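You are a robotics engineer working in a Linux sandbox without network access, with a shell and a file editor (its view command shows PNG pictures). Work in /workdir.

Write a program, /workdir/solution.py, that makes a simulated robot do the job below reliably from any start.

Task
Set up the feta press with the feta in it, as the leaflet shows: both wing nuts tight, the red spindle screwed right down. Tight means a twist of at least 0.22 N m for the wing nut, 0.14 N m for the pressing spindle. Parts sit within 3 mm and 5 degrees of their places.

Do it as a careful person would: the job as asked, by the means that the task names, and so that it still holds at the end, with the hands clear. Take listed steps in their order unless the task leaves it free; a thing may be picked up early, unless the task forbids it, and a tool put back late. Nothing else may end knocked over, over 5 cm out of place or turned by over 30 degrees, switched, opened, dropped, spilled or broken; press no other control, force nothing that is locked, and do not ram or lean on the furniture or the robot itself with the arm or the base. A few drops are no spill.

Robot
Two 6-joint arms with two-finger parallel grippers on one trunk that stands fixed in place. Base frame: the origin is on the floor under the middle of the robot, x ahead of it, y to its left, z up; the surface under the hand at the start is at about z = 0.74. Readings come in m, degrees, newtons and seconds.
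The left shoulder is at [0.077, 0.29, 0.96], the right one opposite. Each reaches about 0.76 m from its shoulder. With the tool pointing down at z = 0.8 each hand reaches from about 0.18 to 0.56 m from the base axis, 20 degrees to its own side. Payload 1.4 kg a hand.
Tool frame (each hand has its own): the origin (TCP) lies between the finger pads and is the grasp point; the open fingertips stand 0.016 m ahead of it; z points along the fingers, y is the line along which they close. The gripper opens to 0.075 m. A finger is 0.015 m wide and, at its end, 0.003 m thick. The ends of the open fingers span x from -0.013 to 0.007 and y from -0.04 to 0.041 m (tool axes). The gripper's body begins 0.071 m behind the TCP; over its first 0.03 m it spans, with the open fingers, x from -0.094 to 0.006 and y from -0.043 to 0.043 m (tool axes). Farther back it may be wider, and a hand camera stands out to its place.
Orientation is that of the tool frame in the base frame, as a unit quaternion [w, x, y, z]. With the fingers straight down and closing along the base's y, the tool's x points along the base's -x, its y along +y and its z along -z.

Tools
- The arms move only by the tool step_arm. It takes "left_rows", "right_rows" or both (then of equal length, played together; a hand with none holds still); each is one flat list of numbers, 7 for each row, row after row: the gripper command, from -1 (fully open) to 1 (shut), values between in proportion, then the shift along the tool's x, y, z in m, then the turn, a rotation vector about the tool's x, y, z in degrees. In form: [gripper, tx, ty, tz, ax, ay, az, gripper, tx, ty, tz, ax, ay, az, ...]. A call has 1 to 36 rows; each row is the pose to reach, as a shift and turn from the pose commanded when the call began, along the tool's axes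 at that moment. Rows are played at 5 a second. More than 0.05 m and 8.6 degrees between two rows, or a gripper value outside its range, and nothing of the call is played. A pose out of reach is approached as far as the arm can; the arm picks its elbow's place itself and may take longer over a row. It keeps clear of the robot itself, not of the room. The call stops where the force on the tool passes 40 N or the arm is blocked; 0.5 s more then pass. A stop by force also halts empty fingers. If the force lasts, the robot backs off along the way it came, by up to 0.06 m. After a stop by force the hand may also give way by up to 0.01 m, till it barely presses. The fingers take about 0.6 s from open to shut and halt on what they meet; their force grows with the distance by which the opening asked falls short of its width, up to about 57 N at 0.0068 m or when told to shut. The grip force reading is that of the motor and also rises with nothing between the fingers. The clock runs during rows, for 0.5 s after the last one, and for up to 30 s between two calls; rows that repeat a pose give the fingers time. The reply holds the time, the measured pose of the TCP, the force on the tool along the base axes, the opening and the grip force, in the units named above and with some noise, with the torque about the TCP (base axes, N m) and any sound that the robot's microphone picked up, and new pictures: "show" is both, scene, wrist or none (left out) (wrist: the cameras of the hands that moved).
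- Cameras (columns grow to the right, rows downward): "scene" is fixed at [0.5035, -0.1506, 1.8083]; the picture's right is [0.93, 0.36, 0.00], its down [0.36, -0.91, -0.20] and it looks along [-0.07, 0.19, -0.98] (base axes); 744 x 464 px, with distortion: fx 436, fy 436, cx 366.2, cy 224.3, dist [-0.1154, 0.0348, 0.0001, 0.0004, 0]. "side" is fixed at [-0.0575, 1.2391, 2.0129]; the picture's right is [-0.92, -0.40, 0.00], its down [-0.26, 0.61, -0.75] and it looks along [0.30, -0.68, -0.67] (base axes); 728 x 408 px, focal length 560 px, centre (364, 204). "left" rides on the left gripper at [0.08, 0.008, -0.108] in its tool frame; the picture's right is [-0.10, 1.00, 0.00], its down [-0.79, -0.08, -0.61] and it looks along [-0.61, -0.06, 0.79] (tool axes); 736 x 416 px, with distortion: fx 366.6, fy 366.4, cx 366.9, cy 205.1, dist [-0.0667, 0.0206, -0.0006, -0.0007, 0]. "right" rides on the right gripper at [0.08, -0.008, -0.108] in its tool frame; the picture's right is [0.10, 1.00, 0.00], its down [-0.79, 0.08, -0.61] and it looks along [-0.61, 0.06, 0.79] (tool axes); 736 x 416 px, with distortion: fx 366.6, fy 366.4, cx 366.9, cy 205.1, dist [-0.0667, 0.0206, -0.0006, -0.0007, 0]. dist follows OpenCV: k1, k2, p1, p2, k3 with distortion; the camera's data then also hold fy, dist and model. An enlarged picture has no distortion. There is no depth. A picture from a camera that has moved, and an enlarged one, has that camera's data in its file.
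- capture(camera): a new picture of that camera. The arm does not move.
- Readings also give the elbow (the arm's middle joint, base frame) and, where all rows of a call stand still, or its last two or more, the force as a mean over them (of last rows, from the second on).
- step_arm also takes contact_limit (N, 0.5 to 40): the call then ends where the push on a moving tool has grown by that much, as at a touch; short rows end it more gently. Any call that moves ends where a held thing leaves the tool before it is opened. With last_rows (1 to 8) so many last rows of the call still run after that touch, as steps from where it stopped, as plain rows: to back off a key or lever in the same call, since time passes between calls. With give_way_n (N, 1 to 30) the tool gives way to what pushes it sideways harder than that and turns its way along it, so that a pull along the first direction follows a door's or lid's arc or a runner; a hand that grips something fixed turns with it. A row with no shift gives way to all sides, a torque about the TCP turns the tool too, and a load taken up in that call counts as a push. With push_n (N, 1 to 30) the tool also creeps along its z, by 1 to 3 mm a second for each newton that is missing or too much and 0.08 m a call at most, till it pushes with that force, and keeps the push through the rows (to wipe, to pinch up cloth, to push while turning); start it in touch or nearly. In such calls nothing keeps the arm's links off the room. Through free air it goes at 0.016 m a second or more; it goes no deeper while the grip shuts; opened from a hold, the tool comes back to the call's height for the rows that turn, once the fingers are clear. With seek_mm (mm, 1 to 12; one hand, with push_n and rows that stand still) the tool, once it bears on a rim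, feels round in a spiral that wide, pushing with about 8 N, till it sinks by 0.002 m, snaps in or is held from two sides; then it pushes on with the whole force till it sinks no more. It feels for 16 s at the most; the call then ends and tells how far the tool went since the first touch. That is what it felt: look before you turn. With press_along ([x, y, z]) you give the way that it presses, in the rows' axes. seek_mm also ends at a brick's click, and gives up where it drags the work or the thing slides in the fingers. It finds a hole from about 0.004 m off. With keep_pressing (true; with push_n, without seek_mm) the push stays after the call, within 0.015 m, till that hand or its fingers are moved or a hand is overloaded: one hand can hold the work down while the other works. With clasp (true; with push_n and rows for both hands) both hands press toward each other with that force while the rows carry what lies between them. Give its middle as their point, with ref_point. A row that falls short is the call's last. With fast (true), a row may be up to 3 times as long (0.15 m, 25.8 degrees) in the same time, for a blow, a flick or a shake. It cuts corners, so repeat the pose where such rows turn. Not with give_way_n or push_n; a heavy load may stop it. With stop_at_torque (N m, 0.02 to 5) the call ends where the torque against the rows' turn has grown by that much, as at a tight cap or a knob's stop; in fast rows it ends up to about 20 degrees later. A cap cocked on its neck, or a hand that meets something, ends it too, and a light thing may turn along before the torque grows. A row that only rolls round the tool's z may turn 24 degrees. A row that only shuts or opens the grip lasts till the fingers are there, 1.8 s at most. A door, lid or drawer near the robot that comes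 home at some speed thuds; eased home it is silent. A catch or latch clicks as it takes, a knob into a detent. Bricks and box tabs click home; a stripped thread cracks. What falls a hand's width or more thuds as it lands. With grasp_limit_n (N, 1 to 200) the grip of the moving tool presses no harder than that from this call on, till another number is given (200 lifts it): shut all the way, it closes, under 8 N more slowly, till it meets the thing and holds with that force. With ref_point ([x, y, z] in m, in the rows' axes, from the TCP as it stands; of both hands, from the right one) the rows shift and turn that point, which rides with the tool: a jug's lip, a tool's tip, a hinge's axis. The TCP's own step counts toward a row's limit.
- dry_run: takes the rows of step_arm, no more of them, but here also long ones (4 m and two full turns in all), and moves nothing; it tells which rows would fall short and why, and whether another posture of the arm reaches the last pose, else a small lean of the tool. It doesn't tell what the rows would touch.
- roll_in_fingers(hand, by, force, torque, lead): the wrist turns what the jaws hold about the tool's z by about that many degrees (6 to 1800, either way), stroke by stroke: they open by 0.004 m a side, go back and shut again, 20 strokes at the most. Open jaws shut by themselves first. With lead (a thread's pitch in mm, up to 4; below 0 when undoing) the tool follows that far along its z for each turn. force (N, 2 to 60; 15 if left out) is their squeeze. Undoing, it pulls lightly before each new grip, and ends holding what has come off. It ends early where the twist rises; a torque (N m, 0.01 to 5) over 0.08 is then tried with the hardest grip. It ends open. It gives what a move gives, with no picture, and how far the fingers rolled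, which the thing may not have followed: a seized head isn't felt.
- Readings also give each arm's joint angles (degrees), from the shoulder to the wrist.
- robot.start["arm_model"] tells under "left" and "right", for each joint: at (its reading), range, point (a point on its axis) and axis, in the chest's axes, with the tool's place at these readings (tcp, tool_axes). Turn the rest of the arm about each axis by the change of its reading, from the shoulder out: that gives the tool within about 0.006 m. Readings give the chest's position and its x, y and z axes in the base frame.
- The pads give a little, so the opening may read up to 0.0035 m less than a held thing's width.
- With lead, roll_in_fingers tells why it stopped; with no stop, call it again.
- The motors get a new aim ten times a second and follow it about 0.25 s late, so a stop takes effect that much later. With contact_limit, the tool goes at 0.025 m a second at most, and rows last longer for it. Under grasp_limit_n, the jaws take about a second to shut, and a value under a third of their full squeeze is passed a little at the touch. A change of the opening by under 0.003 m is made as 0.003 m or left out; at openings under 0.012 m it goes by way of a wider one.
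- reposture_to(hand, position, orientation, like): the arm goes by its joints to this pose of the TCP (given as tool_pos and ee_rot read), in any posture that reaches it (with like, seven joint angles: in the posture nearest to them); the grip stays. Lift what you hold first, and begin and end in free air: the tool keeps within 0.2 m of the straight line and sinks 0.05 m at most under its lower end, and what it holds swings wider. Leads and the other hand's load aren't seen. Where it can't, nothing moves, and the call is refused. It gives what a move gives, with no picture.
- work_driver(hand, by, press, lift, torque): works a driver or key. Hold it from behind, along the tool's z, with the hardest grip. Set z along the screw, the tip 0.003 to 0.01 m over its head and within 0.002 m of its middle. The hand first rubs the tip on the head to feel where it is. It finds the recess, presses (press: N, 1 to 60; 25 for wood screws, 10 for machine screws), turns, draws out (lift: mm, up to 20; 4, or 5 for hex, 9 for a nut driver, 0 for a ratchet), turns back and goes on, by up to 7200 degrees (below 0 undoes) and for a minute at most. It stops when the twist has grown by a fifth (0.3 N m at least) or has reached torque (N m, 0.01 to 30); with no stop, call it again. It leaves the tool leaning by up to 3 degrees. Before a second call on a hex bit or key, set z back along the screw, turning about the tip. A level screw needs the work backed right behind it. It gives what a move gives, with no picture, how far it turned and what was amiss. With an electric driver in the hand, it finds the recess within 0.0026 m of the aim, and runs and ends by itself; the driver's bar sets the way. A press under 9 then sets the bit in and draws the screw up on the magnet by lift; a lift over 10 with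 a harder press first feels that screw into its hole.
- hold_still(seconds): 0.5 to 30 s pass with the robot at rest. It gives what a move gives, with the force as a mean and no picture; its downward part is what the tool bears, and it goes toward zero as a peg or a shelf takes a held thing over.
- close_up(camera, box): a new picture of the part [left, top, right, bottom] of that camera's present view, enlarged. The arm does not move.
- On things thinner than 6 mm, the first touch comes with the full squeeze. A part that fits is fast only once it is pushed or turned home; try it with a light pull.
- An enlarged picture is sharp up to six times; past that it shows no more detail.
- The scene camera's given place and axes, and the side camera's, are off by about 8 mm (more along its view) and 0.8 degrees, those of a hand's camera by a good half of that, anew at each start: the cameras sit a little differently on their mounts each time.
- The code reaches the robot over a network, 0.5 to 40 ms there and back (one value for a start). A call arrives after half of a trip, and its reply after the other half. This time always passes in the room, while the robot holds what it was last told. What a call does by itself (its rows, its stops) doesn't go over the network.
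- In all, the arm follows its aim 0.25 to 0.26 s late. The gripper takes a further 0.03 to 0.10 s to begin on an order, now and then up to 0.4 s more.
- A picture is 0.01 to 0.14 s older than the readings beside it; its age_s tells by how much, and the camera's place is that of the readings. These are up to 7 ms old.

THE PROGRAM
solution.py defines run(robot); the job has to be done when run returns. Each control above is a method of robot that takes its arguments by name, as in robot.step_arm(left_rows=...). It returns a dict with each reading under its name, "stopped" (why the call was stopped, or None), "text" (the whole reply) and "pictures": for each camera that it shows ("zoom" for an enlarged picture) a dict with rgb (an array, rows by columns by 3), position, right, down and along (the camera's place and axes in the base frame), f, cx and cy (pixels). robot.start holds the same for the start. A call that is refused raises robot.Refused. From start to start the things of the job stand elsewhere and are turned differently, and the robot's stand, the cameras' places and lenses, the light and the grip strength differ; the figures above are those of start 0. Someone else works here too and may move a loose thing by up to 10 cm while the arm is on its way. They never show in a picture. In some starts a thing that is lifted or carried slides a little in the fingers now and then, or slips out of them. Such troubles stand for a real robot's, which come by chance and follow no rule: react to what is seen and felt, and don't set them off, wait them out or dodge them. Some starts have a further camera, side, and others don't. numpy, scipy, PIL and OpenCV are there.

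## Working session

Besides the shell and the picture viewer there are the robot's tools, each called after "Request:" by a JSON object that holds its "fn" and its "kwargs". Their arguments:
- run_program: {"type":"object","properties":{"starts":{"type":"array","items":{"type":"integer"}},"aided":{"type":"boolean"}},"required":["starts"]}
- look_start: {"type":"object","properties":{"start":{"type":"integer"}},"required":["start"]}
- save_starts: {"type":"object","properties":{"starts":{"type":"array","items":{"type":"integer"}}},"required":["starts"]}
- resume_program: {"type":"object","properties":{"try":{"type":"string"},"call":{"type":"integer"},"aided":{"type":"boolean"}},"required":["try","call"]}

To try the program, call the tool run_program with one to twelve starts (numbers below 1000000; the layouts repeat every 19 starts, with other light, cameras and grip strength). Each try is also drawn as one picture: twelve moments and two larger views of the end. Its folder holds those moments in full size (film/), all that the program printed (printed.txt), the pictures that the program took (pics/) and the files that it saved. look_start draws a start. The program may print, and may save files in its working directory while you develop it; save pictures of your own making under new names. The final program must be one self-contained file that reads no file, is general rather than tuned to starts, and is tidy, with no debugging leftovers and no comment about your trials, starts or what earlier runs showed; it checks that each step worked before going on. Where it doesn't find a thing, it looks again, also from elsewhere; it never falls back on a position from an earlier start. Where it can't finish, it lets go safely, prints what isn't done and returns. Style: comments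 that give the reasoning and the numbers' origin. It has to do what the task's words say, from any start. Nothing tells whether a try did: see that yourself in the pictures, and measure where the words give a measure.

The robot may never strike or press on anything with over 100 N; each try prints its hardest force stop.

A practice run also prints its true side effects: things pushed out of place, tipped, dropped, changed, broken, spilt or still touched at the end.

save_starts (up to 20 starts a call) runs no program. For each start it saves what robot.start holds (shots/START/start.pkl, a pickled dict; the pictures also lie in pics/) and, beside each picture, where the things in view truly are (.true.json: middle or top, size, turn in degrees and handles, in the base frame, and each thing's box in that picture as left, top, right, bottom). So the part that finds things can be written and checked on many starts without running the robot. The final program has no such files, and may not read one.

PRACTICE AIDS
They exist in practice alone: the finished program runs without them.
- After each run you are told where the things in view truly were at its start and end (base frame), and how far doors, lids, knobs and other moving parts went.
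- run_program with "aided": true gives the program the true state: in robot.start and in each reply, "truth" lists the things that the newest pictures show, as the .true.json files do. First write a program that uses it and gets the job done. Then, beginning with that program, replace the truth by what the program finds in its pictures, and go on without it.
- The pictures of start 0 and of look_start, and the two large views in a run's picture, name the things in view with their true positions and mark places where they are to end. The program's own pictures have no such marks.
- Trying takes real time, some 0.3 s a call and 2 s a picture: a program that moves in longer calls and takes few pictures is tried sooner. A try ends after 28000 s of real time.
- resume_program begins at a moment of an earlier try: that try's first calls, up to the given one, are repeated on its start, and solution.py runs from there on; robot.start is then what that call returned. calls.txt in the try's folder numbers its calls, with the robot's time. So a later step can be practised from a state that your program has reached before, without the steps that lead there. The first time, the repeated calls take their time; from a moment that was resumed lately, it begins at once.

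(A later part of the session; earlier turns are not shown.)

```bash
cd /workdir; sed -n '1900,2080p' runs/046_start179/log.txt | cut -c1-200 | grep -v " see " | head -130
```

```text
1015 1476.7     aim [-62.5  -0.6  29.9  -0.3   1.2  -1.2] stray 62.6 infingers [-0.2  0.3  2.3  0.6 -0.2  1.1]
1015 1476.7     route rows 5 cpu 0.0
1016 1478.9   step l 5  p [371.  214.7 953.1] q [-27   7 108  59  43 -83] w46.7 g56 F [-0.78, 0.54, -0.79] M [-0.05, 0.01, 0.05] 
1019 1478.9     aim [-2.3 -2.2 24.5 -0.9  0.7  0.3] stray 3.2 infingers [0.7 0.6 1.1 0.3 1.  1.1]
1019 1478.9  >> line_up left   
1020 1480.3   step l 2  p [373.3 215.8 934.9] q [-28   8 111  54  44 -82] w46.7 g56 F [-0.5, 0.7, 0.1] M [-0.03, 0.03, 0.0] 
1021 1481.2   step l 2  p [373.5 216.1 934.7] q [-28   8 111  55  44 -82] w46.7 g56 F [0.3, 0.0, -0.8] M [-0.03, 0.02, -0.02] 
1022 1482.2   step l 2  p [373.2 216.  934.2] q [-28   8 111  54  44 -82] w46.7 g56 F [1.4, -0.2, -0.1] M [-0.03, 0.05, -0.04] 
1023 1483.1   step l 2  p [372.9 215.2 934.8] q [-28   8 111  54  44 -82] w46.7 g56 F [0.4, -1.2, 0.0] M [0.02, 0.01, -0.01] 
1023 1483.1     steer miss [ 0.3 -0.4 -0.3  0.   0.  -0.3]
1026 1483.1     aim [ 0.5 -0.6  6.2 -0.4  0.3 -0.1] stray 0.9 infingers [1.3 0.5 0.4 0.2 1.6 0.8]
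1027 1485.1  step l 2 {'contact_limit': 4} p [373.3 215.  918.7] q [-28   9 114  51  44 -82] w46.7 g56 F [0.4, 0.1, -0.2] M [0.0, 0.03, 0.04] 
1030 1485.1    aim [ 0.6 -0.9 -9.  -0.4  0.3 -0.1] stray 1.1 infingers [1.4 0.4 0.3 0.3 1.7 0.6]
1031 1491.6  step l 27 {'push_n': 3, 'press_along': [0.6996187069644992, 0.017160187085648926, 0.7143102917111773]} p [377.1 226.  907.1] q [  5  22 101  71 -46 109] w46.7 g56 F [-1.1, -0.5, 0.4] M [-
1031 1491.6  ### stroke roll -82..109 lean 46 z 48.9 False
1034 1491.6    aim [   1.9   -0.   -20.9    1.4    0.3 -155.1] stray 47.1 infingers [ 2.2  0.3 -0.6  0.3  2.2  0.5]
1035 1493.5  step l 2 {'contact_limit': 6} p [378.  228.7 917.3] q [  5  21  99  74 -46 109] w46.7 g56 F [0.4, 0.5, -1.2] M [-0.04, 0.0, 0.05] 
1036 1499.3  step l 26 {'fast': False} p [371.6 214.2 933.4] q [-28   8 112  54  44 -81] w46.7 g55 F [-0.63, 0.85, -0.84] M [0.02, 0.03, 0.0] 
1036 1499.3  >> line_up left   
1037 1500.2   step l 2  p [372.5 215.8 934.2] q [-29   8 112  54  45 -83] w46.7 g56 F [-0.6, 2.0, -0.5] M [-0.03, 0.02, 0.0] 
1037 1500.2     steer miss [-0.2 -0.1 -0.6 -0.2  0.1 -0. ]
1040 1500.2     aim [-1.2 -1.4  5.8 -0.4  0.6 -0.2] stray 1.9 infingers [ 2.6  0.5 -0.8  0.2  2.6  0.6]
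1041 1501.7   step l 2  p [373.2 216.1 935.3] q [-29   8 111  55  46 -83] w46.7 g56 F [0.4, -0.8, -1.2] M [0.0, 0.02, 0.0] 
1041 1501.7     steer miss [ 0.  -0.1  0.4  0.  -0.   0.2]
1044 1501.7     aim [-0.2 -0.   7.2  0.   0.1  0.3] stray 0.2 infingers [ 2.8  0.5 -0.9  0.1  2.7  0.5]
1045 1503.8  step l 2 {'contact_limit': 4} p [372.7 216.3 918. ] q [-29   9 114  51  46 -83] w46.7 g56 F [0.6, -0.2, 0.4] M [0.0, 0.0, -0.01] 
1048 1503.8    aim [ 0.3 -0.3 -9.6 -0.2 -0.3  0.6] stray 0.5 infingers [ 2.8  0.3 -1.   0.1  2.8  0.4]
1049 1510.3  step l 27 {'push_n': 3, 'press_along': [0.7197561158449735, 0.021775656563132517, 0.6938854044328943]} p [378.1 225.9 906.8] q [  5  23 100  73 -47 110] w46.7 g56 F [-0.9, -0.3, 2.9] M [-
1049 1510.3  ### stroke roll -83..110 lean 48 z 47.6 False
1052 1510.3    aim [   1.6   -0.3  -21.3    0.3    0.4 -154.6] stray 47.5 infingers [ 3.7  0.3 -1.9  0.1  3.5  0.4]
1053 1512.2  step l 2 {'contact_limit': 6} p [378.4 227.9 916.9] q [  5  22  98  75 -47 110] w46.7 g55 F [0.3, -0.6, -0.8] M [-0.07, 0.0, -0.01] 
1054 1518.0  step l 26 {'fast': False} p [371.  216.1 932.3] q [-29   8 113  54  46 -83] w46.5 g54 F [-0.54, 0.69, -0.94] M [-0.05, 0.02, 0.0] 
1054 1518.0  >> line_up left   
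1055 1518.9   step l 2  p [375.2 215.9 935.2] q [-29   8 112  54  46 -83] w46.5 g55 F [-0.5, 0.8, -1.4] M [-0.02, -0.02, 0.02] 
1056 1519.8   step l 2  p [374.8 216.7 934.9] q [-29   8 112  54  46 -82] w46.5 g55 F [0.1, 0.3, -0.8] M [0.04, 0.04, 0.01] 
1056 1519.8     steer miss [-0.1  0.2 -0.  -0.3 -0.1  0.1]
1059 1519.8     aim [ 1.3 -1.5  6.  -0.6  0.4 -0.1] stray 2.0 infingers [ 4.5  0.4 -2.5  0.   4.1  0.4]
1060 1521.4   step l 2  p [375.  217.1 933.5] q [-29   8 112  54  47 -83] w46.5 g55 F [0.2, 0.1, -1.7] M [-0.02, 0.02, 0.02] 
1061 1522.3   step l 2  p [375.4 218.  935.1] q [-29   8 112  54  47 -83] w46.5 g55 F [0.0, -0.3, -0.9] M [-0.02, -0.01, 0.01] 
1062 1523.2   step l 2  p [375.7 216.7 935.4] q [-29   8 112  54  47 -83] w46.5 g55 F [0.7, 0.1, -0.1] M [-0.02, 0.01, 0.02] 
1063 1524.2   step l 2  p [375.  217.1 935.6] q [-29   8 112  54  47 -83] w46.5 g55 F [-0.5, -0.3, -2.5] M [-0.01, 0.01, -0.01] 
1063 1524.2     steer miss [-0.3  0.1  0.5  0.1 -0.2  0. ]
1066 1524.2     aim [ 1.6  0.8  7.4  0.3 -0.2  0.1] stray 1.8 infingers [ 4.4  0.5 -2.4 -0.   4.   0.4]
1067 1526.1  step l 2 {'contact_limit': 4} p [374.3 218.8 926.7] q [-29   8 114  51  48 -83] w46.5 g55 F [0.2, -0.3, -1.0] M [0.0, 0.01, 0.01] STOP stopped in row 2 (left hand): touch; the commanded p
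1068 1527.1  step l 2 {'contact_limit': 4} p [374.2 218.8 926. ] q [-29   8 114  51  48 -83] w46.5 g55 F [-0.7, -0.1, -1.4] M [0.03, -0.02, 0.0] STOP stopped in row 1 (left hand): touch; the commanded
1069 1534.1  step l 2 {'seek_mm': 4, 'push_n': 4, 'press_along': [0.7435931000232823, 0.02167159460288559, 0.6682811111988225]} p [374.5 216.7 905.8] q [-30  10 116  47  48 -84] w46.5 g55 F [-1.32, -0
1069 1534.1     text: the left tool went since the first touch: [0.0005, -0.0026, -0.0194]
1072 1534.1    aim [  1.6  -1.7 -21.8   0.   -0.4   0. ] stray 2.4 infingers [ 4.9  0.2 -3.2 -0.   4.7  0.1]
1073 1536.0  step l 2 {'contact_limit': 6} p [374.2 215.8 918.1] q [-29   9 115  50  48 -83] w46.5 g55 F [-0.4, -0.1, -1.3] M [-0.01, 0.04, -0.01] 
1073 1536.0  >> line_up left   
1074 1536.9   step l 2  p [372.6 217.7 934.3] q [-29   7 113  53  48 -83] w46.5 g55 F [-0.7, -0.9, -1.3] M [0.04, 0.02, -0.01] 
1075 1537.8   step l 2  p [373.8 218.8 936.6] q [-29   8 112  54  48 -83] w46.5 g55 F [-0.5, 0.3, -0.8] M [0.01, -0.03, 0.01] 
1076 1538.7   step l 2  p [373.5 218.9 934.8] q [-29   8 112  54  48 -83] w46.5 g55 F [-0.3, 0.7, -1.4] M [0.04, -0.01, -0.01] 
1076 1538.7     steer miss [ 0.   0.1 -0.1  0.3  0.4  0. ]
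1079 1538.7     aim [-0.9  3.   6.6  0.4  0.6  0.1] stray 3.1 infingers [ 4.9  0.4 -3.  -0.1  4.8  0.1]
1080 1540.2   step l 2  p [373.5 218.9 934.3] q [-29   8 112  54  48 -82] w46.5 g55 F [1.6, -1.0, -0.6] M [0.0, 0.0, 0.0] 
1080 1540.2     steer miss [-0.1  0.1 -0.7  0.1  0.4 -0.1]
1083 1540.2     aim [-0.5  2.2  6.2  0.1  0.5  0.1] stray 2.2 infingers [ 4.9  0.5 -3.  -0.2  4.8  0.1]
1084 1542.2  step l 2 {'contact_limit': 4} p [374.3 219.5 925.9] q [-29   8 114  51  48 -82] w46.5 g55 F [-0.2, -0.1, -0.6] M [0.02, -0.03, 0.01] STOP stopped in row 2 (left hand): touch; the commande
1085 1543.1  step l 2 {'contact_limit': 4} p [374.6 219.9 925.7] q [-29   8 114  51  48 -82] w46.5 g55 F [-0.5, 0.8, -1.0] M [0.02, 0.01, 0.01] STOP stopped in row 1 (left hand): touch; the commanded 
1086 1550.1  step l 2 {'seek_mm': 4, 'push_n': 4, 'press_along': [0.7473224474365604, 0.013711549405082735, 0.6643200681677031]} p [373.8 217.7 906.1] q [-30  10 117  47  48 -83] w46.5 g55 F [-1.17, -
1086 1550.1     text: the left tool went since the first touch: [-0.0006, -0.0018, -0.0192]
1089 1550.1    aim [  0.6   0.  -21.7   0.5   0.   -0.3] stray 0.9 infingers [ 5.2  0.2 -3.2  0.   5.2  0. ]
1090 1556.6  step l 27 {'push_n': 3, 'press_along': [0.7514264907128052, 0.00777867586449732, 0.6597709612106564]} p [377.8 225.9 906.6] q [  6  25  99  75 -50 114] w46.5 g55 F [0.0, 1.3, 2.4] M [0.04
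1090 1556.6  ### stroke roll -83..114 lean 51 z 45.4 False
1093 1556.6    aim [   1.4   -1.9  -21.7    0.3   -2.1 -155.5] stray 47.3 infingers [ 5.3  0.3 -3.   0.1  4.9  0.4]
1094 1558.5  step l 2 {'contact_limit': 6} p [377.  226.8 917.1] q [  6  24  97  78 -49 114] w46.5 g55 F [-0.1, -0.1, -1.4] M [0.01, -0.01, 0.04] 
1095 1564.2  step l 26 {'fast': False} p [372.7 216.  921.3] q [-30   9 115  50  49 -83] w46.7 g55 F [-0.44, 0.49, -0.75] M [-0.04, 0.02, 0.02] 
1095 1564.2  >> line_up left   
1096 1565.2   step l 2  p [371.7 218.7 934.3] q [-30   8 113  54  48 -83] w46.7 g55 F [0.1, -0.3, -1.4] M [0.02, 0.03, 0.0] 
1097 1566.1   step l 2  p [372.7 217.2 935.7] q [-30   8 112  54  48 -84] w46.7 g55 F [1.0, -0.5, -0.2] M [-0.01, -0.01, -0.02] 
1098 1567.0   step l 2  p [371.  217.2 935.2] q [-30   8 113  54  48 -84] w46.7 g55 F [1.1, -0.9, -1.0] M [-0.02, 0.04, 0.0] 
1099 1568.0   step l 2  p [370.5 216.3 935.7] q [-30   7 113  54  48 -84] w46.7 g56 F [1.1, -0.6, 0.1] M [-0.02, 0.0, -0.02] 
1099 1568.0     steer miss [-1.  -0.5  0.4  0.  -0.  -0.1]
1102 1568.0     aim [-3.2 -1.1  7.  -0.2  0.3 -0.3] stray 3.5 infingers [ 5.7  0.3 -3.2  0.2  5.4  0.5]
1103 1569.5   step l 2  p [371.  216.8 935.5] q [-30   7 113  54  48 -84] w46.7 g55 F [-1.1, 0.6, -1.2] M [0.0, 0.0, 0.03] 
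1104 1570.4   step l 2  p [370.4 216.  936. ] q [-30   8 113  55  48 -85] w46.7 g55 F [-0.7, 1.2, -1.6] M [-0.03, -0.01, -0.01] 
1105 1571.3   step l 2  p [372.3 216.6 935.8] q [-30   8 113  54  48 -84] w46.7 g55 F [-1.1, 2.2, 0.0] M [-0.04, 0.0, 0.02] 
1106 1572.2   step l 2  p [372.  216.8 935.1] q [-30   8 112  54  49 -84] w46.7 g55 F [1.0, -0.2, -0.3] M [0.02, -0.02, 0.01] 
1106 1572.2     steer miss [ 0.3 -0.4 -0.3  0.2  0.2  0. ]
1109 1572.2     aim [-1.9 -0.3  6.6  0.2  0.2  0. ] stray 2.0 infingers [ 5.7  0.3 -3.2  0.3  5.4  0.5]
1110 1574.2  step l 2 {'contact_limit': 4} p [371.8 216.8 919.1] q [-30   9 115  50  49 -84] w46.7 g55 F [0.5, -0.4, -0.2] M [0.01, 0.01, 0.0] 
```

```bash
cd /workdir; sed -n '2130,2479p' solution.py
```

```text
            self.drag()


# --------------------------------------------------------------------------------------
# Screwing
# --------------------------------------------------------------------------------------
class Thread:
    """In mm: pitch; the height on the base at which the part meets its thread; how far the thread's tapered
    start takes it in; the height at which it is down; the height and width of the pinch on it. first, period:
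    the turns (degrees) of the fingers round it at which they fit. torque: where to stop (N m). most_lean:
    that of the tool as the part is set on."""

    def __init__(self, pitch, mouth, taper, home, pinch, width, first, period, torque, most_lean):
        self.pitch, self.mouth, self.taper, self.home, self.width = np.array([pitch, mouth, taper, home, width]) * MM
        self.torque, self.most_lean = torque, most_lean
        # The wrist lies 44 mm beside the fingers. Leaning towards the camera brings it over the thread, which saves reach.
        turns = [rot(Z, yaw) @ DOWN @ rot(Y, -lean) for yaw in range(first, first + 360, period) for lean in (0, 8, 16)]
        self.grasps = np.array([pose(pinch * MM * Z - 11 * MM * R[:, 2], R) for R in turns])


# The torques are half as much again as asked for, and short of the 0.55 N m that turn the whole press.
# A nut's hub creeps in the pads till a wing bears on a finger, 16 degrees on; half of that is given ahead.
THREADS = {"nut": Thread(1.25, 134, 2.5, 124.8, 9.5, 17, -8, 180, 0.33, 35),
           "spindle": Thread(4, 124.8, 4.2, 104, 56, 42.3, 0, 60, 0.22, 62)}
CLEAR_OF_WINGS = 0.06  # the opening for turning back round a nut (42 mm) or the knob (47 mm)
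NOTCH = 6  # degrees a row; the torque stop acts 0.25 s late, by when this adds 0.1 N m


def screwed(centre, degrees, sink=0.0):
    """A clockwise turn, as seen from above, about the vertical through centre."""
    return pose(centre - sink * Z, rot(Z, -degrees)) @ pose(-centre)


def arcs(arm, centre, tools, margin=4):
    """By how many degrees the arm can screw on from each tool pose; below zero, it can't get there."""
    free = leeway(arm.aims(np.array([screwed(centre, NOTCH * k) @ tools for k in range(35)]))) > margin
    return NOTCH * (np.cumprod(free, 0).sum(0) - 1)


class Fitter(Hauler):
    def turn(self, arm, centre, T, angles, pitch=0.0, **options):
        """Leads the tool through T, screwed on by each of the angles."""
        readings = [forward(arm.hand, arm.aim(screwed(centre, a, pitch * a / 360) @ T))[0] for a in angles]
        return self.play(arm, readings + readings[-1:], **options)

    def stroke(self, arm, thing, side, **options):
        """Screws the held part on as far as the arm goes. Tells whether it has met the torque."""
        thread = THREADS[thing.kind]
        centre = apply(self.world.base.T, side * ROD_X * X)
        angles = np.arange(NOTCH, max(arcs(arm, centre, arm.T[None], margin=0)[0], NOTCH) + 1, NOTCH)
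        clear = Relief(self.world).gripper_lack(np.array([screwed(centre, a) @ arm.T for a in angles]), CLEAR_OF_WINGS) < MARGINS[0]
        stopped = self.turn(arm, centre, arm.T, angles[:max(np.cumprod(clear).sum(), 1)], thread.pitch, **options)
        self.world.loosen(self.world.base, NUDGED)
        return "torque" in (stopped or "")

    def leave_on_thread(self, arm, thing, side):
        """Opens the jaws far enough to turn back round the part."""
        base, thread = self.world.base, THREADS[thing.kind]
        on_base = inv(base.T) @ thing.T
        height = min(on_base[2, 3], thread.mouth - thread.taper)
        local = pose((side * ROD_X, 0, height), rot(Z, yaw_of(on_base)))
        self.world.reset(thing, base.T @ local, spread((0.2, 0.2, 1), (0.3, 0.3, 4)), base)
        arm.held = None
        self.jaws(arm, CLEAR_OF_WINGS)

    def turn_back(self, arm, centre, T):
        """Anticlockwise to the pose T, with time to settle there."""
        back = wrap(yaw_of(T[:, 1:]) - yaw_of(arm.T[:, 1:]) - 100) + 100
        self.turn(arm, centre, T, [*np.linspace(back, 0, int(abs(back) / 15) + 2), 0, 0], fast=not arm.held)

    def start_thread(self, thing, side):
        """Sets the part on its thread and gives it a first turn under a light push."""
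        thread, relief = THREADS[thing.kind], Relief(self.world, [thing])

        def suits(arm, seat, grasps):
            tools, arc = seat.T @ grasps, np.zeros(len(grasps))
            upright = slant(tools) < thread.most_lean
            arc[upright] = arcs(arm, seat.T[:3, 3], tools[upright])
            for a in (35, 70):
                k = np.flatnonzero(arc >= 70)
                arc[k] *= relief.gripper_lack(screwed(seat.T[:3, 3], a) @ tools[k], CLEAR_OF_WINGS) < 0
            blind = np.maximum(slant(tools, arm.camera.local[:3, 2]) - 60, 0) / 12
            return np.where(arc >= 70, (np.maximum(180 - arc, 0) / 90) ** 2 + blind ** 2, np.inf)

        seats = [Seat(self.world.base, pose((side * ROD_X, 0, thread.mouth), rot(Z, yaw)), suits=suits) for yaw in range(0, 360, 15)]
        arm, seat = self.fetch(thing, seats)

        def entered(depth=thread.taper - 1.1 * MM):
            aside, above, _ = misfit(thing, seat)
            return aside < 8 * MM and depth < -above < thread.taper + thread.pitch + 3 * MM

        def caught():
            """Lifts it off unless it holds on, which shows well before the press's 14 N come along."""
            return self.feel(arm, moved(arm.T, up=2 * HOVER), 6)

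        for aside in ASIDES:
            self.line_up(arm, seat, HOVER, aside)
            self.feel(arm, moved(arm.T, up=-misfit(thing, seat)[1] - 11 * MM), 4)
            if not entered():
                self.seek(arm)
            with contextlib.suppress(Lost):  # the readings will have to do: what has caught mustn't be carried off
                self.check_aim(arm, seat)
            if entered(1.2 * MM) or max(misfit(thing, seat)[:2]) < 1.3 * MM or caught():  # turning shakes in what stands in the middle
                start = arm.T
                self.world.tie(thing, self.world.base, seat.T, spread((1, 1, 1000), 90))
                with contextlib.suppress(Lost):
                    self.stroke(arm, thing, side, **downward(arm, 3))
                    self.check_aim(arm, seat)
                if entered() or caught():  # else it would topple when let go
                    self.leave_on_thread(arm, thing, side)
                    self.back_off(arm)
                    return
                self.turn_back(arm, seat.T[:3, 3], moved(start, up=2 * HOVER))
        raise Trouble(f"the {thing.kind} doesn't find its thread")

    def next_grip(self, thing, busy):
        """The arm and grasp that allow the longest stroke; the busy arm and an upright tool are preferred."""
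        thread = THREADS[thing.kind]
        tools = thing.T @ thread.grasps
        clear = Relief(self.world, [thing]).gripper_lack(tools, CLEAR_OF_WINGS) < MARGINS[0]
        arc = np.array([arcs(arm, thing.T[:3, 3], tools) for arm in self.arms]) * clear
        worth = np.minimum(arc, 190) - 500 * (1 + thread.grasps[:, 2, 2]) + 60 * np.array([[arm is busy] for arm in self.arms])
        arm, k = np.unravel_index(np.where(arc >= 2 * NOTCH, worth, -np.inf).argmax(), arc.shape)
        if arc[arm, k] < 2 * NOTCH:
            raise Trouble(f"the {thing.kind} is out of reach for turning")
        return self.arms[arm], thread.grasps[k]

    def screw_down(self, thing, side):
        """Turns the part stroke by stroke, till it has met the torque in two strokes running."""
        thread, busy, stops = THREADS[thing.kind], None, 0
        for _ in range(int((thread.mouth - thread.home) / thread.pitch * 3) + 8):
            arm, grasp = self.next_grip(thing, busy)
            if arm is busy:
                self.turn_back(arm, thing.T[:3, 3], thing.T @ grasp)
                self.find_in_place(arm, thing)
                self.steer(arm, thing.T @ grasp)
            else:
                if busy:
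                    self.back_off(busy)
                self.approach(arm, thing, grasp, CLEAR_OF_WINGS - WIDE)
            busy, height = arm, thing.local[2, 3]
            self.grip(arm, thing, thread.width, 60)
            self.world.attach(thing, arm, STILL)
            push = downward(arm, 3) if height > thread.mouth - thread.taper - 2 * MM else {}  # the thread may not have caught yet
            stops = stops + 1 if self.stroke(arm, thing, side, stop_at_torque=thread.torque, **push) else 0
            self.leave_on_thread(arm, thing, side)
            if stops == 2:
                break
        self.back_off(arm)
        self.find_in_place(arm, thing)
        high = thing.local[2, 3] - thread.home
        if stops < 2 or high > 2.5 * MM:
            raise Trouble(f"the {thing.kind} is {high / MM:.0f} mm from down and {'stuck' if stops else 'not tight'}")

    def find_in_place(self, arm, thing):
        """Measures a part on its thread, which may not have followed the fingers all the way."""
        picture = self.snap(arm)
        self.check_press(picture, arm.camera, thing)
        if not self.look_at(arm, thing, STILL, SCREWED, picture=picture):
            raise Lost(thing, "isn't on its thread")


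# --------------------------------------------------------------------------------------
# The job
# --------------------------------------------------------------------------------------
# In the leaflet's order. For each kind, in mm: what guides it, its height on that, how far above that
# its guides begin, from how high it may be let go, and how far off the base's middle it may end.
STACK = {"tray": ("base", 25, 5.7, 2, 2.3), "drain": ("base", 28, 14.6, 5, 2), "mould": ("base", 34, 21.5, 2, 2),
         "feta": ("mould", 0, 55, 36, 12), "plate": ("mould", 40.3, 14.7, 2, 3), "tube": ("base", 25, 109, 10, 3),
         "bar": ("base", 111, 23, 3, 3)}
STEPS_OF_LEAFLET = [("tray", 0), ("drain", 0), ("mould", 0), ("feta", 0), ("plate", 0), ("tube", 1), ("tube", -1), ("bar", 0),
                    ("nut", 1), ("nut", -1), ("spindle", 0)]  # with the side, for what goes on a rod


class Job(Fitter):
    def __init__(self, robot):
        super().__init__(robot)
        self.undone, self.loose = list(STEPS_OF_LEAFLET), []

    def seats_for(self, thing, side):
        guide, *sizes = STACK[thing.kind]
        height, entry, fall, within = np.array(sizes) * MM
        return [Seat(self.world.all(guide)[0], pose((side * ROD_X, 0, height), rot(Z, yaw)), entry, fall, within)
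                for yaw in range(0, 360, 30 if side else 180)]

    def bed(self, thing, seat):
        """Notes that what sits in its seat is level and at that seat's height, which pictures tell least well."""
        off = gap(seat.T, thing.T) * [1, 1, 0, 0, 0, 1] * (thing.kind not in ("feta", "tube"))
        self.world.reset(thing, nudge(seat.T, off), spread((0.6, 0.6, 0.3), (0.2, 0.2, 0.5)), self.world.base)

    def stack(self, thing, side):
        seats = self.seats_for(thing, side)
        seat = next((seat for seat in seats if thing.parent is self.world.base and sits(thing, seat)), None)
        if seat is None:
            arm, seat = self.fetch(thing, seats)
            self.insert(arm, seat)
            self.release(arm, seat)
        if not sits(thing, seat):
            aside, above, turn = misfit(thing, seat)
            raise Trouble(f"the {thing.kind} sits {aside / MM:.1f} mm aside, {above / MM:.1f} mm high and {turn:.1f} degrees askew")
        self.bed(thing, seat)

    def mount(self, thing, side):
        if thing not in self.world.things:
            self.find_again(thing)
        self.bring_within_reach()
        if thing.kind in STACK:
            return self.stack(thing, side)
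        if not on_thread(thing):
            self.start_thread(thing, side)
        self.screw_down(thing, side)

    def centre_mould(self):
        """The feta and the plate push the mould aside on their way in, and it creeps while the nuts are turned.
        With their own play in it they might then be 3 mm off. They follow it back."""
        mould = self.world.all("mould")[0]
        seat = min(self.seats_for(mould, 0), key=lambda seat: stray(mould, seat.T))
        for _ in range(3):
            leg = next_leg(self.world, mould, [seat])
            if leg is None or leg[3] is not seat:
                break
            arm, grasp, width, _ = leg
            self.stir(mould)
            self.look_over_press(arm)
            if misfit(mould, seat)[0] < 1.3 * MM:
                break
            with contextlib.suppress(Trouble):  # whatever happens, it stays where it is
                try:
                    self.take(arm, mould, grasp, width, lift=3 * MM)
                    way = unit(gap(mould.T, seat.T)[:3] * [1, 1, 0])
                    for beyond in (1.2 * MM * way, 0 * Z):  # what it drags along trails by its play
                        self.steer(arm, shifted(seat.T @ inv(mould.local), beyond + 1.5 * MM * Z), 0.5 * MM)
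                finally:
                    if arm.held:
                        self.release(arm, seat)
            self.bed(mould, seat)

    def over_press(self, thing):
        """Whether this is a part that is believed to be on the base."""
        base = self.world.base
        at = apply(inv(base.T) @ thing.T, thing.shape.middle)
        return thing is not base and thing in self.world.things and (np.abs(at[:2]) < base.shape.points.max(0)[:2]).all()

    def find_on_press(self, thing, arm):
        """Looks from two sides whether the thing is on the press: dropped into its place, where it was believed
        to be, or anywhere."""
        world, base, (kind, side) = self.world, self.world.base, self.undone[0]
        guesses = [(inv(base.T) @ thing.T, spread(10, 12))] * int(self.over_press(thing))
        if guesses and thing.kind == kind in STACK:
            seat = min(self.seats_for(thing, side), key=lambda seat: stray(thing, seat.T))
            guesses.insert(0, (inv(base.T) @ seat.T, spread(6, 14 if kind == "feta" else 3)))
        for roll in (-60, 60):
            picture = self.look_over_press(arm, roll, thing)
            for guess, slack in guesses:
                world.reset(thing, base.T @ guess, spread(1, 2), base)
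                if self.look_at(arm, thing, STILL, slack, picture=picture):
                    return True
            if self.discover(thing, picture, arm.camera, square_about(base.T[:3, 3], 0.14), on=base):
                return True
        return False

    def find_again(self, thing, wary=False):
        """Finds a lost thing. What has moved it may have moved others as well. wary: the scene camera may have
        mistaken something for it, so only a close look counts."""
        world, base, near = self.world, self.world.base, thing.T[:3, 3]
        arms = sorted((arm for arm in self.arms if not arm.held), key=lambda arm: np.linalg.norm(HIP[arm.hand] - base.T[:3, 3]))
        if self.over_press(thing) and self.find_on_press(thing, arms.pop(0)):
            return
        picture = self.take_stock(thing)
        if (not wary and self.discover(thing, picture, world.scene)) or self.look_for(thing, near):
            return
        if thing is not base:
            if any(self.find_on_press(thing, arm) for arm in arms):
                return
            if not wary and self.discover(thing, picture, world.scene, square_about(base.T[:3, 3], 0.14), on=base):
                return
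        if not self.search(thing, near):
            raise Lost(thing, "isn't to be found")

    def recover(self, trouble, again):
        """again: whether the last tries have failed too; then a load is put down, to be taken anew."""
        lost = getattr(trouble, "thing", None)
        if isinstance(trouble, Stuck) and again and not isinstance(lost.parent, Arm):
            self.shove(lost)
        for arm in self.arms:
            if arm.held and (arm.held is lost or again):
                self.shed(arm)
        if isinstance(trouble, Blocked):
            self.take_stock()
        if lost:
            self.find_again(lost, again)

    def persist(self, step, *arguments, tries=22):
        """Runs a step till it works, putting right between the tries what can be put right."""
        trouble = None
        for k in range(tries):
            try:
                if trouble:
                    self.recover(trouble, k % 3 == 0)
                return step(*arguments)
            except Trouble as error:
                print(f"A hitch: {error}.")
                trouble = error
        raise trouble

    def prepare(self):
        self.loose = [thing for thing in self.persist(self.survey, tries=2) if thing is not self.world.base]
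        for arm in self.arms:
            self.persist(self.calibrate, arm)
        for thing in self.loose:  # what hasn't been seen yet may stand in the fingers' way
            if thing not in self.world.things:
                self.persist(self.search, thing, thing.T[:3, 3])
        for spindle in self.world.all("spindle"):
            if not self.world.all("holder"):
                self.persist(self.look_for, Thing(self.world, "holder", spindle.T, LYING), spindle.T[:3, 3])

    def assemble(self):
        while self.undone:
            kind, side = self.undone[0]
            thing = max((t for t in self.loose if t.kind == kind), key=lambda t: t in self.world.things)
            if kind == "spindle":
                self.persist(self.centre_mould)
            self.persist(self.mount, thing, side)
            if kind == "plate":
                self.persist(self.centre_mould)
            print(f"The {kind} is {'screwed down' if kind in THREADS else 'in its place'}.")
            self.loose.remove(thing)
            self.undone.pop(0)

    def stand_clear(self):
        for arm in self.arms:
            if arm.held:
                self.shed(arm)
        for arm in self.arms:
            self.park(arm)


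def run(robot):
    job = Job(robot)
    try:
        job.prepare()
        job.assemble()
        print("The press is set up.")
    except Trouble as trouble:
        print(f"Stopped, since {trouble}. Not done: {', '.join(kind for kind, _ in job.undone)}.")
    finally:
        try:
            job.persist(job.stand_clear, tries=3)
        except Trouble as trouble:
            print(f"The hands may not be clear, since {trouble}.")
```

```bash
cd /workdir; grep -n -i -E "FORCED|drop|hitch|CHECKPOINT" runs/046_start179/log.txt | cut -c1-170 | head -60; ls runs/046_start179/film; ls runs/046_start179/pics | tail -5; tail -5 runs/046_start179/log.txt | cut -c1-250
```

```text
42:  21   55.7 CHECKPOINT tray after call 21
113:  54  100.2 CHECKPOINT drain after call 54
186:  88  138.6 CHECKPOINT mould after call 88
249: 118  170.1 CHECKPOINT feta after call 118
352: 168  217.9 CHECKPOINT plate after call 168
466: 226  276.7 CHECKPOINT tube1 after call 226
528: 258  309.5 CHECKPOINT tube-1 after call 258
593: 295  360.9 CHECKPOINT bar after call 295
626: 314  388.5   FORCED DROP bar at [ 19.4 -56.6 167.8]
706: 344  422.8 CHECKPOINT nut1 after call 344
799: 397  510.5   FORCED DROP nut at [  11.3 -115.3  102.4]
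852: 432  557.0   FORCED DROP nut at [ 41.6 -18.9 183. ]
1408: 751 1015.4 CHECKPOINT nut-1 after call 751
1776: 938 1340.2 CHECKPOINT spindle after call 938
00_0s.png
01_100s.png
02_169s.png
03_341s.png
04_622s.png
05_850s.png
06_1168s.png
07_1446s.png
08_1986s.png
09_2713s.png
10_3007s.png
11_3336s.png
993_left.png
996_right.json
996_right.png
997_zoom.json
997_zoom.png
2557 3327.7  step l 1  p [398.  -60.5 788.3] q [-33  42 108   1 -22 -96] w74.5 g0 F [0.2, -0.17, -0.4] M [-0.03, -0.03, 0.03] 
2558 3328.7  step l 2  p [390.8 -37.3 818.2] q [-31  35 112   5 -22 -95] w74.5 g0 F [0.4, -0.4, -0.6] M [-0.01, 0.0, -0.03] 
2558 3328.7   route rows 33 cpu 0.0
2559 3335.8 step l 33  p [ 94.  542.8 998. ] q [80  7 93 80  0  0] w74.5 g0 F [0.06, 0.68, -0.47] M [-0.02, -0.02, -0.02] 
2559 3335.8 END dra[-0.7, 0.2, 27.8, -0.1] mou[-2.3, 1.2, 34.1, -0.2] pla[-2.2, 0.7, 74.8, -0.2] tub[88.5, -0.4, 24.5, 30.1] tub[-87.4, 0.0, 24.4, 59.8] tra[-0.8, 0.2, 25.1, -0.0] fet[-1.7, 0.6, 34.3, -0.3] nut[-88.0, 0.0, 123.9, -12.4] bar[-0.3, -0.
```

View /workdir/runs/046_start179/film.png

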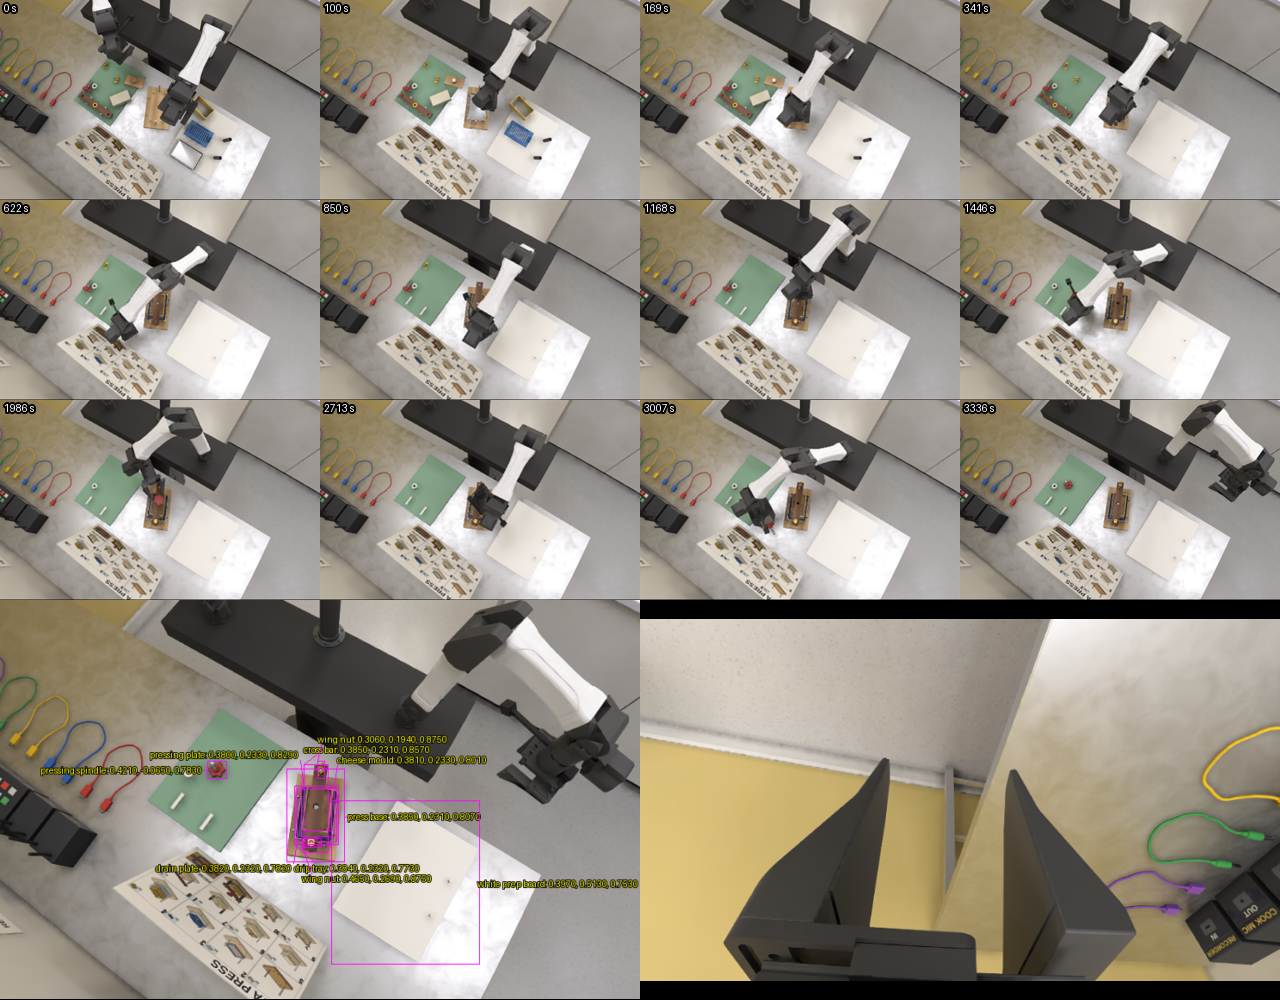

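```bash
cd /workdir; sed -n '593,706p' runs/046_start179/log.txt | cut -c1-190 | grep -v "steer miss" | head -110; ls runs/046_start179/pics | grep png | sort -n | awk -F_ '$1>=296 && $1<=345' | tr '\n' ' '
```

```text
 295  360.9 CHECKPOINT bar after call 295
 295  360.9 >> stack bar 
 295  360.9  leg bar left grasp [ 4.2  1.5 16.2] z [-0.5, -0.18, -0.85] y [-0.0, -0.98, 0.21] direct cpu 3.1
 295  360.9  >> take left bar  
 295  360.9     route rows 16 cpu 0.1
 296  368.4   step l 16  p [538.4 -33.7 849.5] q [-31  59  49  45 -22  58] w23.5 g0 F [0.3, 0.9, 0.3] M [-0.02, 0.0, -0.02] 
 297  368.4     see spindle left f366 True [0.71 0.93 n179] d [-1.  -0.8  0.6 -0.1  0.1  0.1] sd [0.3 0.8 0.5 0.2 0.2 0.3]
 297  368.4     see bar left f366 True [0.86 0.81 n267] [0.86 0.82 n267] d [-0.5 -1.6 -0.6  0.3  0.  -0. ] sd [0.2 0.7 0.5 0.2 0.4 0.2]
 298  369.6   step l 1 {'grasp_limit_n': 200} p [539.6 -32.1 848.7] q [-31  59  49  46 -23  58] w48.5 g0 F [-1.9, 0.91, 0.07] M [0.0, 0.01, 0.0] 
 299  370.8   step l 3  p [534.9 -46.3 799.3] q [-32  64  51  40 -22  57] w48.5 g0 F [-0.3, 0.3, 1.5] M [-0.03, -0.03, -0.01] 
 300  371.7   step l 2  p [537.4 -45.6 798.7] q [-32  64  51  39 -21  57] w48.5 g0 F [0.9, -0.3, 1.0] M [0.01, 0.0, 0.0] 
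 301  371.7     see bar left f366 True [0.83 0.84 n296] [0.84 0.84 n296] d [-0.2 -1.3 -0.5 -0.   0.1  0.2] sd [0.2 0.7 0.3 0.2 0.4 0.1]
 302  372.9   step l 2  p [540.4 -47.2 794.4] q [-32  65  49  39 -21  57] w48.5 g0 F [-1.2, 1.5, 0.7] M [-0.02, -0.01, -0.02] 
 303  373.8   step l 2  p [541.  -49.5 794.5] q [-33  66  48  40 -21  57] w48.5 g0 F [-1.9, 1.2, -0.3] M [0.02, -0.03, 0.02] 
 304  374.7   step l 2  p [536.4 -47.1 790.2] q [-33  65  49  40 -21  56] w48.5 g0 F [2.0, -1.1, -0.3] M [0.06, -0.04, 0.0] 
 305  375.6   step l 2  p [538.5 -48.5 793.7] q [-32  65  49  39 -21  56] w48.5 g0 F [0.4, -0.8, 0.2] M [0.01, 0.03, 0.01] 
 306  377.2   step l 2 {'contact_limit': 5} p [545.2 -59.3 782.8] q [-33  69  44  39 -21  56] w48.5 g0 F [-2.2, 1.1, 0.0] M [-0.02, -0.01, 0.0] 
 307  378.1   step l 2  p [541.3 -58.3 776.8] q [-33  69  45  39 -21  56] w48.5 g0 F [0.5, 1.0, 0.2] M [-0.01, -0.01, -0.01] 
 308  379.1   step l 2  p [542.3 -59.4 777.2] q [-33  69  44  39 -21  56] w48.5 g0 F [-0.9, -0.7, 0.3] M [0.02, 0.0, -0.05] 
 309  380.5   step l 1 {'grasp_limit_n': 60} p [540.8 -58.4 775.1] q [-33  70  44  40 -21  56] w33.3 g56 F [-0.1, 0.0, 0.01] M [0.0, 0.0, -0.02] 
 310  381.4   step l 2  p [539.7 -58.2 796.4] q [-33  68  42  43 -21  56] w33.3 g56 F [-0.8, -0.2, -1.0] M [-0.02, -0.02, 0.03] 
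 311  381.4     see bar left f366 True [0.76 0.63 n285] [0.75 0.63 n285] d [-0.1 -1.6  2.3 -0.4 -0.4 -0.1] sd [0.2 0.5 0.2 0.2 0.9 0.1]
 311  381.4    taken [-3.7  0.3 -2.7 -0.4 -0.5  0.2]
 311  381.4  leg bar left grasp [ 6.   0.9 12.1] z [-0.49, -0.17, -0.85] y [0.0, -0.98, 0.2] direct cpu 0.1
 311  381.4  >> hover left 
 311  381.4     route rows 24 cpu 0.0
 312  386.7   step l 21  p [413.3 171.3 913.5] q [-25  21  96  52  27 -47] w33.3 g56 F [1.3, -1.1, -1.1] M [-0.01, 0.0, -0.01] 
 313  387.6   step l 2  p [412.9 174.6 912.8] q [-26  21  96  52  29 -48] w45.2 g0 F [0.5, -0.5, -0.5] M [-0.03, 0.02, -0.02] 
 313  387.6      text: heard: thud
 314  388.5   step l 1  p [414.1 174.7 913.1] q [-25  22  95  52  29 -48] w0.0 g43 F [-1.09, 0.75, -0.24] M [0.03, 0.0, 0.0] 
 314  388.5   FORCED DROP bar at [ 19.4 -56.6 167.8]
 314  388.5   !! hover the bar was let go
 314  388.5  !! stack the bar was let go
 314  388.5 TROUBLE the bar was let go
 314  388.5 >> recover  
 314  388.5  >> shed left
 315  391.0   hold l 0 {'seconds': 2} p [414.2 174.7 913.1] q [-25  22  95  52  29 -48] w0.0 g43 F [-0.92, 0.49, -0.36] M [0.0, 0.02, -0.02] 
 316  392.2   step l 1  p [413.7 175.  912.4] q [-25  22  96  52  29 -48] w74.7 g0 F [0.05, -0.2, -0.04] M [0.01, 0.02, -0.01] 
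 317  393.1   step l 2  p [397.3 159.8 944.9] q [-29  19  91  61  29 -51] w74.7 g0 F [0.1, -0.1, -0.6] M [-0.03, -0.04, 0.01] 
 317  393.1  >> find_again bar 
 317  393.1   >> find_on_press bar left
 317  393.1      route rows 10 cpu 0.0
 318  395.7    step l 10  p [342.8 185.3 949.5] q [-13  13  97  70  -1 -58] w74.7 g0 F [0.39, 0.03, -0.09] M [0.04, -0.03, -0.06] 
 319  395.7      see mould left f366 True [0.85 1.00 n324] [0.85 1.00 n319] d [-0.9 -1.  -0.3 -0.1  0.2  0.2] sd [0.3 0.3 0.5 0.3 0.2 0.2]
 319  395.7      see base left f366 True [0.70 1.00 n295] d [-0.2 -0.2 -0.2 -0.1  0.   0. ] sd [0.2 0.3 0.4 0.1 0.1 0.1]
 319  395.7      see tube left f366 True [0.76 1.00 n94] d [ 0.4  0.1 -0.1  0.1  0.1  0. ] sd [0.3 0.4 0.6 0.2 0.2 0.5]
 319  395.7      see tube left f366 True [0.78 0.94 n96] d [ 0.1 -0.4 -0.3  0.1  0.  -0. ] sd [0.4 0.4 0.5 0.2 0.2 0.5]
 319  395.7    EST3 dra[-0.8, 0.2, 27.8, -0.1] mou[0.0, 0.2, 34.2, 0.2] pla[-2.2, 0.7, 74.8, -0.2] 
 319  395.7    TRU3 tra[0.4, 0.9, 33.0]+0 dra[0.9, -0.4, 42.0]+0 mou[0.0, 0.0, 61.0]+1 fet[1.8, -0.9, 54.0]+1 pla[0.5, -1.3, 89.0]+1 
 319  395.7      see bar left f366 False [0.27 0.03 n420] [0.27 0.02 n372] d [ 0.  0. -0. -0.  0. -0.] sd [1.  1.  1.1 2.  2.  2. ]
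 319  395.7      see bar left f366 False [0.33 0.04 n398] [0.55 0.01 n175] d [-0.  0. -0. -0.  0.  0.] sd [1.  1.  1.1 2.  2.  2. ]
 319  395.7      see bar left f366 True [0.79 0.96 n434] [0.79 0.96 n434] d [-2.1  0.1  3.8 -3.1  0.9 -0.1] sd [1.1 0.3 1.8 1.2 0.6 0.2]
 319  395.7  AGAIN bar est [455.9 108.  752. ] zaxis [0.02, 0.04, 1.0] true [[467.0, 117.0, 747.0]]
 319  395.7 >> stack bar 
 319  395.7  leg bar left grasp [ 0.  0. 19.] z [0.0, 0.0, -1.0] y [0.0, 1.0, 0.0] direct cpu 0.1
 319  395.7  >> take left bar  
 319  395.7     route rows 11 cpu 0.0
 320  400.1   step l 11  p [459.3 108.9 842.8] q [-20  55  56  70  -5 -24] w74.7 g0 F [0.7, 0.4, 0.5] M [0.01, -0.01, -0.02] 
 321  400.1     see mould left f366 True [0.83 1.00 n98] [0.83 1.00 n98] d [-0.4 -0.8 -0.3  0.1  0.1 -0.1] sd [0.4 0.6 0.8 0.3 0.3 0.3]
 321  400.1     see tube left f366 True [0.87 0.99 n41] d [ 0.4  0.3 -0.4  0.   0.1 -0.1] sd [0.4 0.6 0.8 0.3 0.3 0.6]
 321  400.1     see base left f366 True [0.71 0.99 n104] d [-0.3  0.3 -0.3 -0.1  0.3 -0. ] sd [0.3 0.4 0.6 0.2 0.2 0.2]
 321  400.1     see bar left f366 True [0.75 0.98 n263] [0.74 0.98 n263] d [ 1.6  0.1 -2.2  0.6 -0.4  0.1] sd [0.6 0.3 1.1 1.1 0.4 0.2]
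 322  401.6   step l 1 {'grasp_limit_n': 200} p [459.  108.2 843.5] q [-20  55  56  70  -5 -24] w45.7 g0 F [0.14, 0.24, 0.25] M [-0.01, 0.02, -0.02] 
 323  402.8   step l 3  p [455.4 108.8 785.6] q [-21  58  63  59  -4 -24] w45.7 g0 F [-0.1, -0.3, 0.1] M [0.0, 0.02, 0.04] 
 324  403.7   step l 2  p [457.9 108.  785.8] q [-21  58  62  59  -4 -24] w45.7 g0 F [-1.7, 0.3, 0.4] M [0.01, -0.02, -0.02] 
 325  403.7     see base left f366 True [0.73 0.98 n101] [0.74 1.00 n101] d [-0.3  0.5 -0.3 -0.2  0.1 -0.1] sd [0.4 0.4 0.7 0.2 0.2 0.2]
 325  403.7     see bar left f366 True [0.73 0.99 n254] [0.74 0.99 n253] d [ 0.6 -0.5 -1.9  0.5 -0.5  0.1] sd [0.5 0.3 0.7 1.1 0.3 0.1]
 326  405.1   step l 2  p [457.  108.6 780.5] q [-21  59  63  58  -3 -24] w45.7 g0 F [0.1, 0.3, 0.6] M [0.0, 0.02, 0.02] 
 327  406.6   step l 2 {'contact_limit': 5} p [458.1 107.  761. ] q [-21  61  63  56  -3 -24] w45.7 g0 F [-1.2, 0.7, 0.5] M [-0.02, 0.0, 0.01] 
 328  407.6   step l 2  p [456.5 107.9 758. ] q [-21  61  64  55  -3 -24] w45.7 g0 F [-0.3, 0.3, -1.2] M [0.0, -0.02, 0.02] 
 329  408.5   step l 2  p [457.4 107.4 759.5] q [-21  61  64  55  -3 -24] w45.7 g0 F [0.1, -0.1, -1.1] M [-0.01, 0.01, 0.02] 
 330  409.4   step l 1 {'grasp_limit_n': 60} p [457.3 107.6 759.7] q [-21  60  64  55  -3 -24] w31.5 g56 F [1.54, -0.4, 0.0] M [0.01, 0.03, 0.0] 
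 331  410.4   step l 2  p [458.3 107.4 783.7] q [-21  58  63  58  -3 -24] w31.5 g56 F [-0.4, -1.3, -1.3] M [-0.02, 0.01, -0.02] 
 332  410.4     see bar left f366 True [0.67 1.00 n159] [0.67 1.00 n153] d [ 0.6  0.1 -0.6  0.6 -0.1  0.3] sd [0.4 0.3 0.5 1.  0.7 0.2]
 332  410.4    taken [-0.6  0.1 -0.  -0.5 -0.1 -0.3]
 332  410.4  leg bar left grasp [-0.6  0.1 19. ] z [-0.0, -0.01, -1.0] y [0.0, 1.0, -0.01] direct cpu 0.1
 332  410.4  >> hover left 
 332  410.4     route rows 10 cpu 0.0
 333  413.3   step l 10  p [374.4 157.9 920.5] q [-16  24  89  66  -2 -43] w31.5 g56 F [1.18, -0.43, -0.7] M [-0.03, 0.03, 0.0] 
 334  413.3     see mould left f366 True [0.84 1.00 n259] [0.84 1.00 n259] d [-0.2 -0.3 -0.2  0.   0.1  0.2] sd [0.3 0.3 0.5 0.2 0.2 0.2]
 334  413.3     see bar left f366 True [0.68 0.98 n158] [0.68 0.98 n150] d [ 0.   0.  -0.2  0.   0.1  0. ] sd [0.4 0.2 0.5 0.9 0.7 0.2]
 334  413.3     aim [ -0.8 -61.5  50.6  -0.1  -0.4  -0.8] stray 62.9 infingers [-0.6  0.1  0.2 -0.6 -0.  -0.3]
 334  413.3     route rows 5 cpu 0.0
 335  415.3   step l 5  p [371.9 220.  918.1] q [ -7  22  93  66  -2 -35] w31.5 g56 F [1.65, -0.09, -0.49] M [-0.02, 0.0, 0.02] 
 336  415.3     see base left f366 True [0.79 0.96 n195] [0.79 0.93 n194] d [-0.2 -1.1  0.7 -0.1  0.  -0.3] sd [0.3 0.2 0.4 0.2 0.2 0.2]
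 336  415.3     see mould left f366 True [0.85 0.94 n74] d [-0.  -0.1  0.   0.1  0.   0. ] sd [0.2 0.2 0.4 0.2 0.2 0.1]
 336  415.3     see bar left f366 True [0.67 0.99 n158] [0.67 0.99 n157] d [ 0.2  0.1 -0.1  0.2 -0.  -0. ] sd [0.4 0.2 0.5 1.  0.7 0.2]
 336  415.3     aim [-3.3  1.7 47.2  0.6  0.6  0.9] stray 5.3 infingers [-0.8  0.1  0.3 -0.8 -0.2 -0.3]
 336  415.3  >> insert left 
 336  415.3   >> line_up left   
 337  416.7    step l 2  p [376.5 219.6 900.8] q [ -7  23  96  61  -2 -34] w31.5 g56 F [0.2, -0.6, -1.0] M [0.04, 0.0, -0.01] 
 338  417.6    step l 2  p [376.2 219.2 899.3] q [ -7  23  95  62  -2 -34] w31.5 g56 F [-1.4, 0.4, -1.7] M [0.02, 0.04, -0.01] 
 339  418.6    step l 2  p [375.1 218.6 900. ] q [ -7  23  96  61  -2 -34] w31.5 g56 F [0.6, 0.0, -1.0] M [0.03, 0.0, -0.02] 
 340  418.6      see base left f366 True [0.80 0.97 n174] [0.80 0.97 n175] d [-0.   0.3  0.  -0.   0.   0. ] sd [0.2 0.2 0.3 0.2 0.2 0.2]
 340  418.6      see mould left f366 True [0.85 1.00 n79] d [ 0. -0.  0.  0.  0.  0.] sd [0.2 0.2 0.4 0.2 0.2 0.1]
 340  418.6      see bar left f366 True [0.67 0.99 n160] [0.68 0.99 n160] d [ 0.1  0.1 -0.2  0.2 -0.1 -0. ] sd [0.4 0.2 0.5 1.  0.7 0.2]
 340  418.6      aim [ 0.1 -0.4 29.4  0.1 -0.2 -0.1] stray 0.7 infingers [-1.   0.1  0.5 -0.9 -0.3 -0.3]
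 341  420.9   step l 2 {'contact_limit': 4} p [375.  218.3 871.6] q [ -7  25 100  55  -2 -34] w31.5 g56 F [0.1, 0.5, 0.7] M [0.03, -0.02, -0.02] 
 341  420.9  >> release left 
 342  421.8   step l 1  p [374.7 217.5 871.4] q [ -7  25 100  55  -3 -34] w38.5 g0 F [-0.15, 0.13, 0.17] M [0.0, -0.01, -0.02] 
 343  422.8   step l 2  p [373.6 218.1 908.7] q [ -7  22  95  63  -3 -34] w38.5 g0 F [0.7, -0.1, -0.3] M [0.0, -0.01, 0.0] 
 344  422.8     see mould left f366 True [0.85 0.95 n189] [0.85 0.95 n187] d [-0.1  0.6 -0.2  0.   0.   0.1] sd [0.3 0.3 0.4 0.2 0.2 0.2]
 344  422.8     see base left f366 True [0.78 0.93 n223] d [ 0.1  0.1  0.2  0.  -0.  -0.1] sd [0.2 0.2 0.3 0.1 0.2 0.1]
 344  422.8     see bar left f366 True [0.70 0.98 n266] [0.71 0.97 n266] d [-0.8 -1.2  0.1 -0.1  0.4  0.1] sd [0.4 0.2 0.5 0.4 0.3 0.2]
 344  422.8  EST dra[-0.8, 0.2, 27.8, -0.1] mou[0.0, 0.2, 34.1, 0.2] pla[-2.2, 0.7, 74.8, -0.2] tub[88.1, -0.5, 24.8, 30.0] tub[-87.7, -0.2, 25.0, 60.0] tra[-1.1, -0.5, 24.9, 0.4] fet[-1.7, 
 344  422.8  TRU tra[0.4, 0.9, 33.0]+0 dra[0.9, -0.4, 42.0]+0 mou[0.0, 0.0, 61.0]+1 fet[1.8, -0.9, 54.0]+1 pla[0.5, -1.3, 89.0]+1 bar[1.3, 0.5, 117.0]+0 tub[-88.1, -0.4, 67.0]-55 tub[88.1, 0
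 344  422.8 CHECKPOINT nut1 after call 344
296_left.png 297_zoom.png 309_left.png 310_zoom.png 314_left.png 315_zoom.png 320_left.png 321_zoom.png 326_left.png 327_zoom.png 329_left.png 333_left.png 344_left.png 
```

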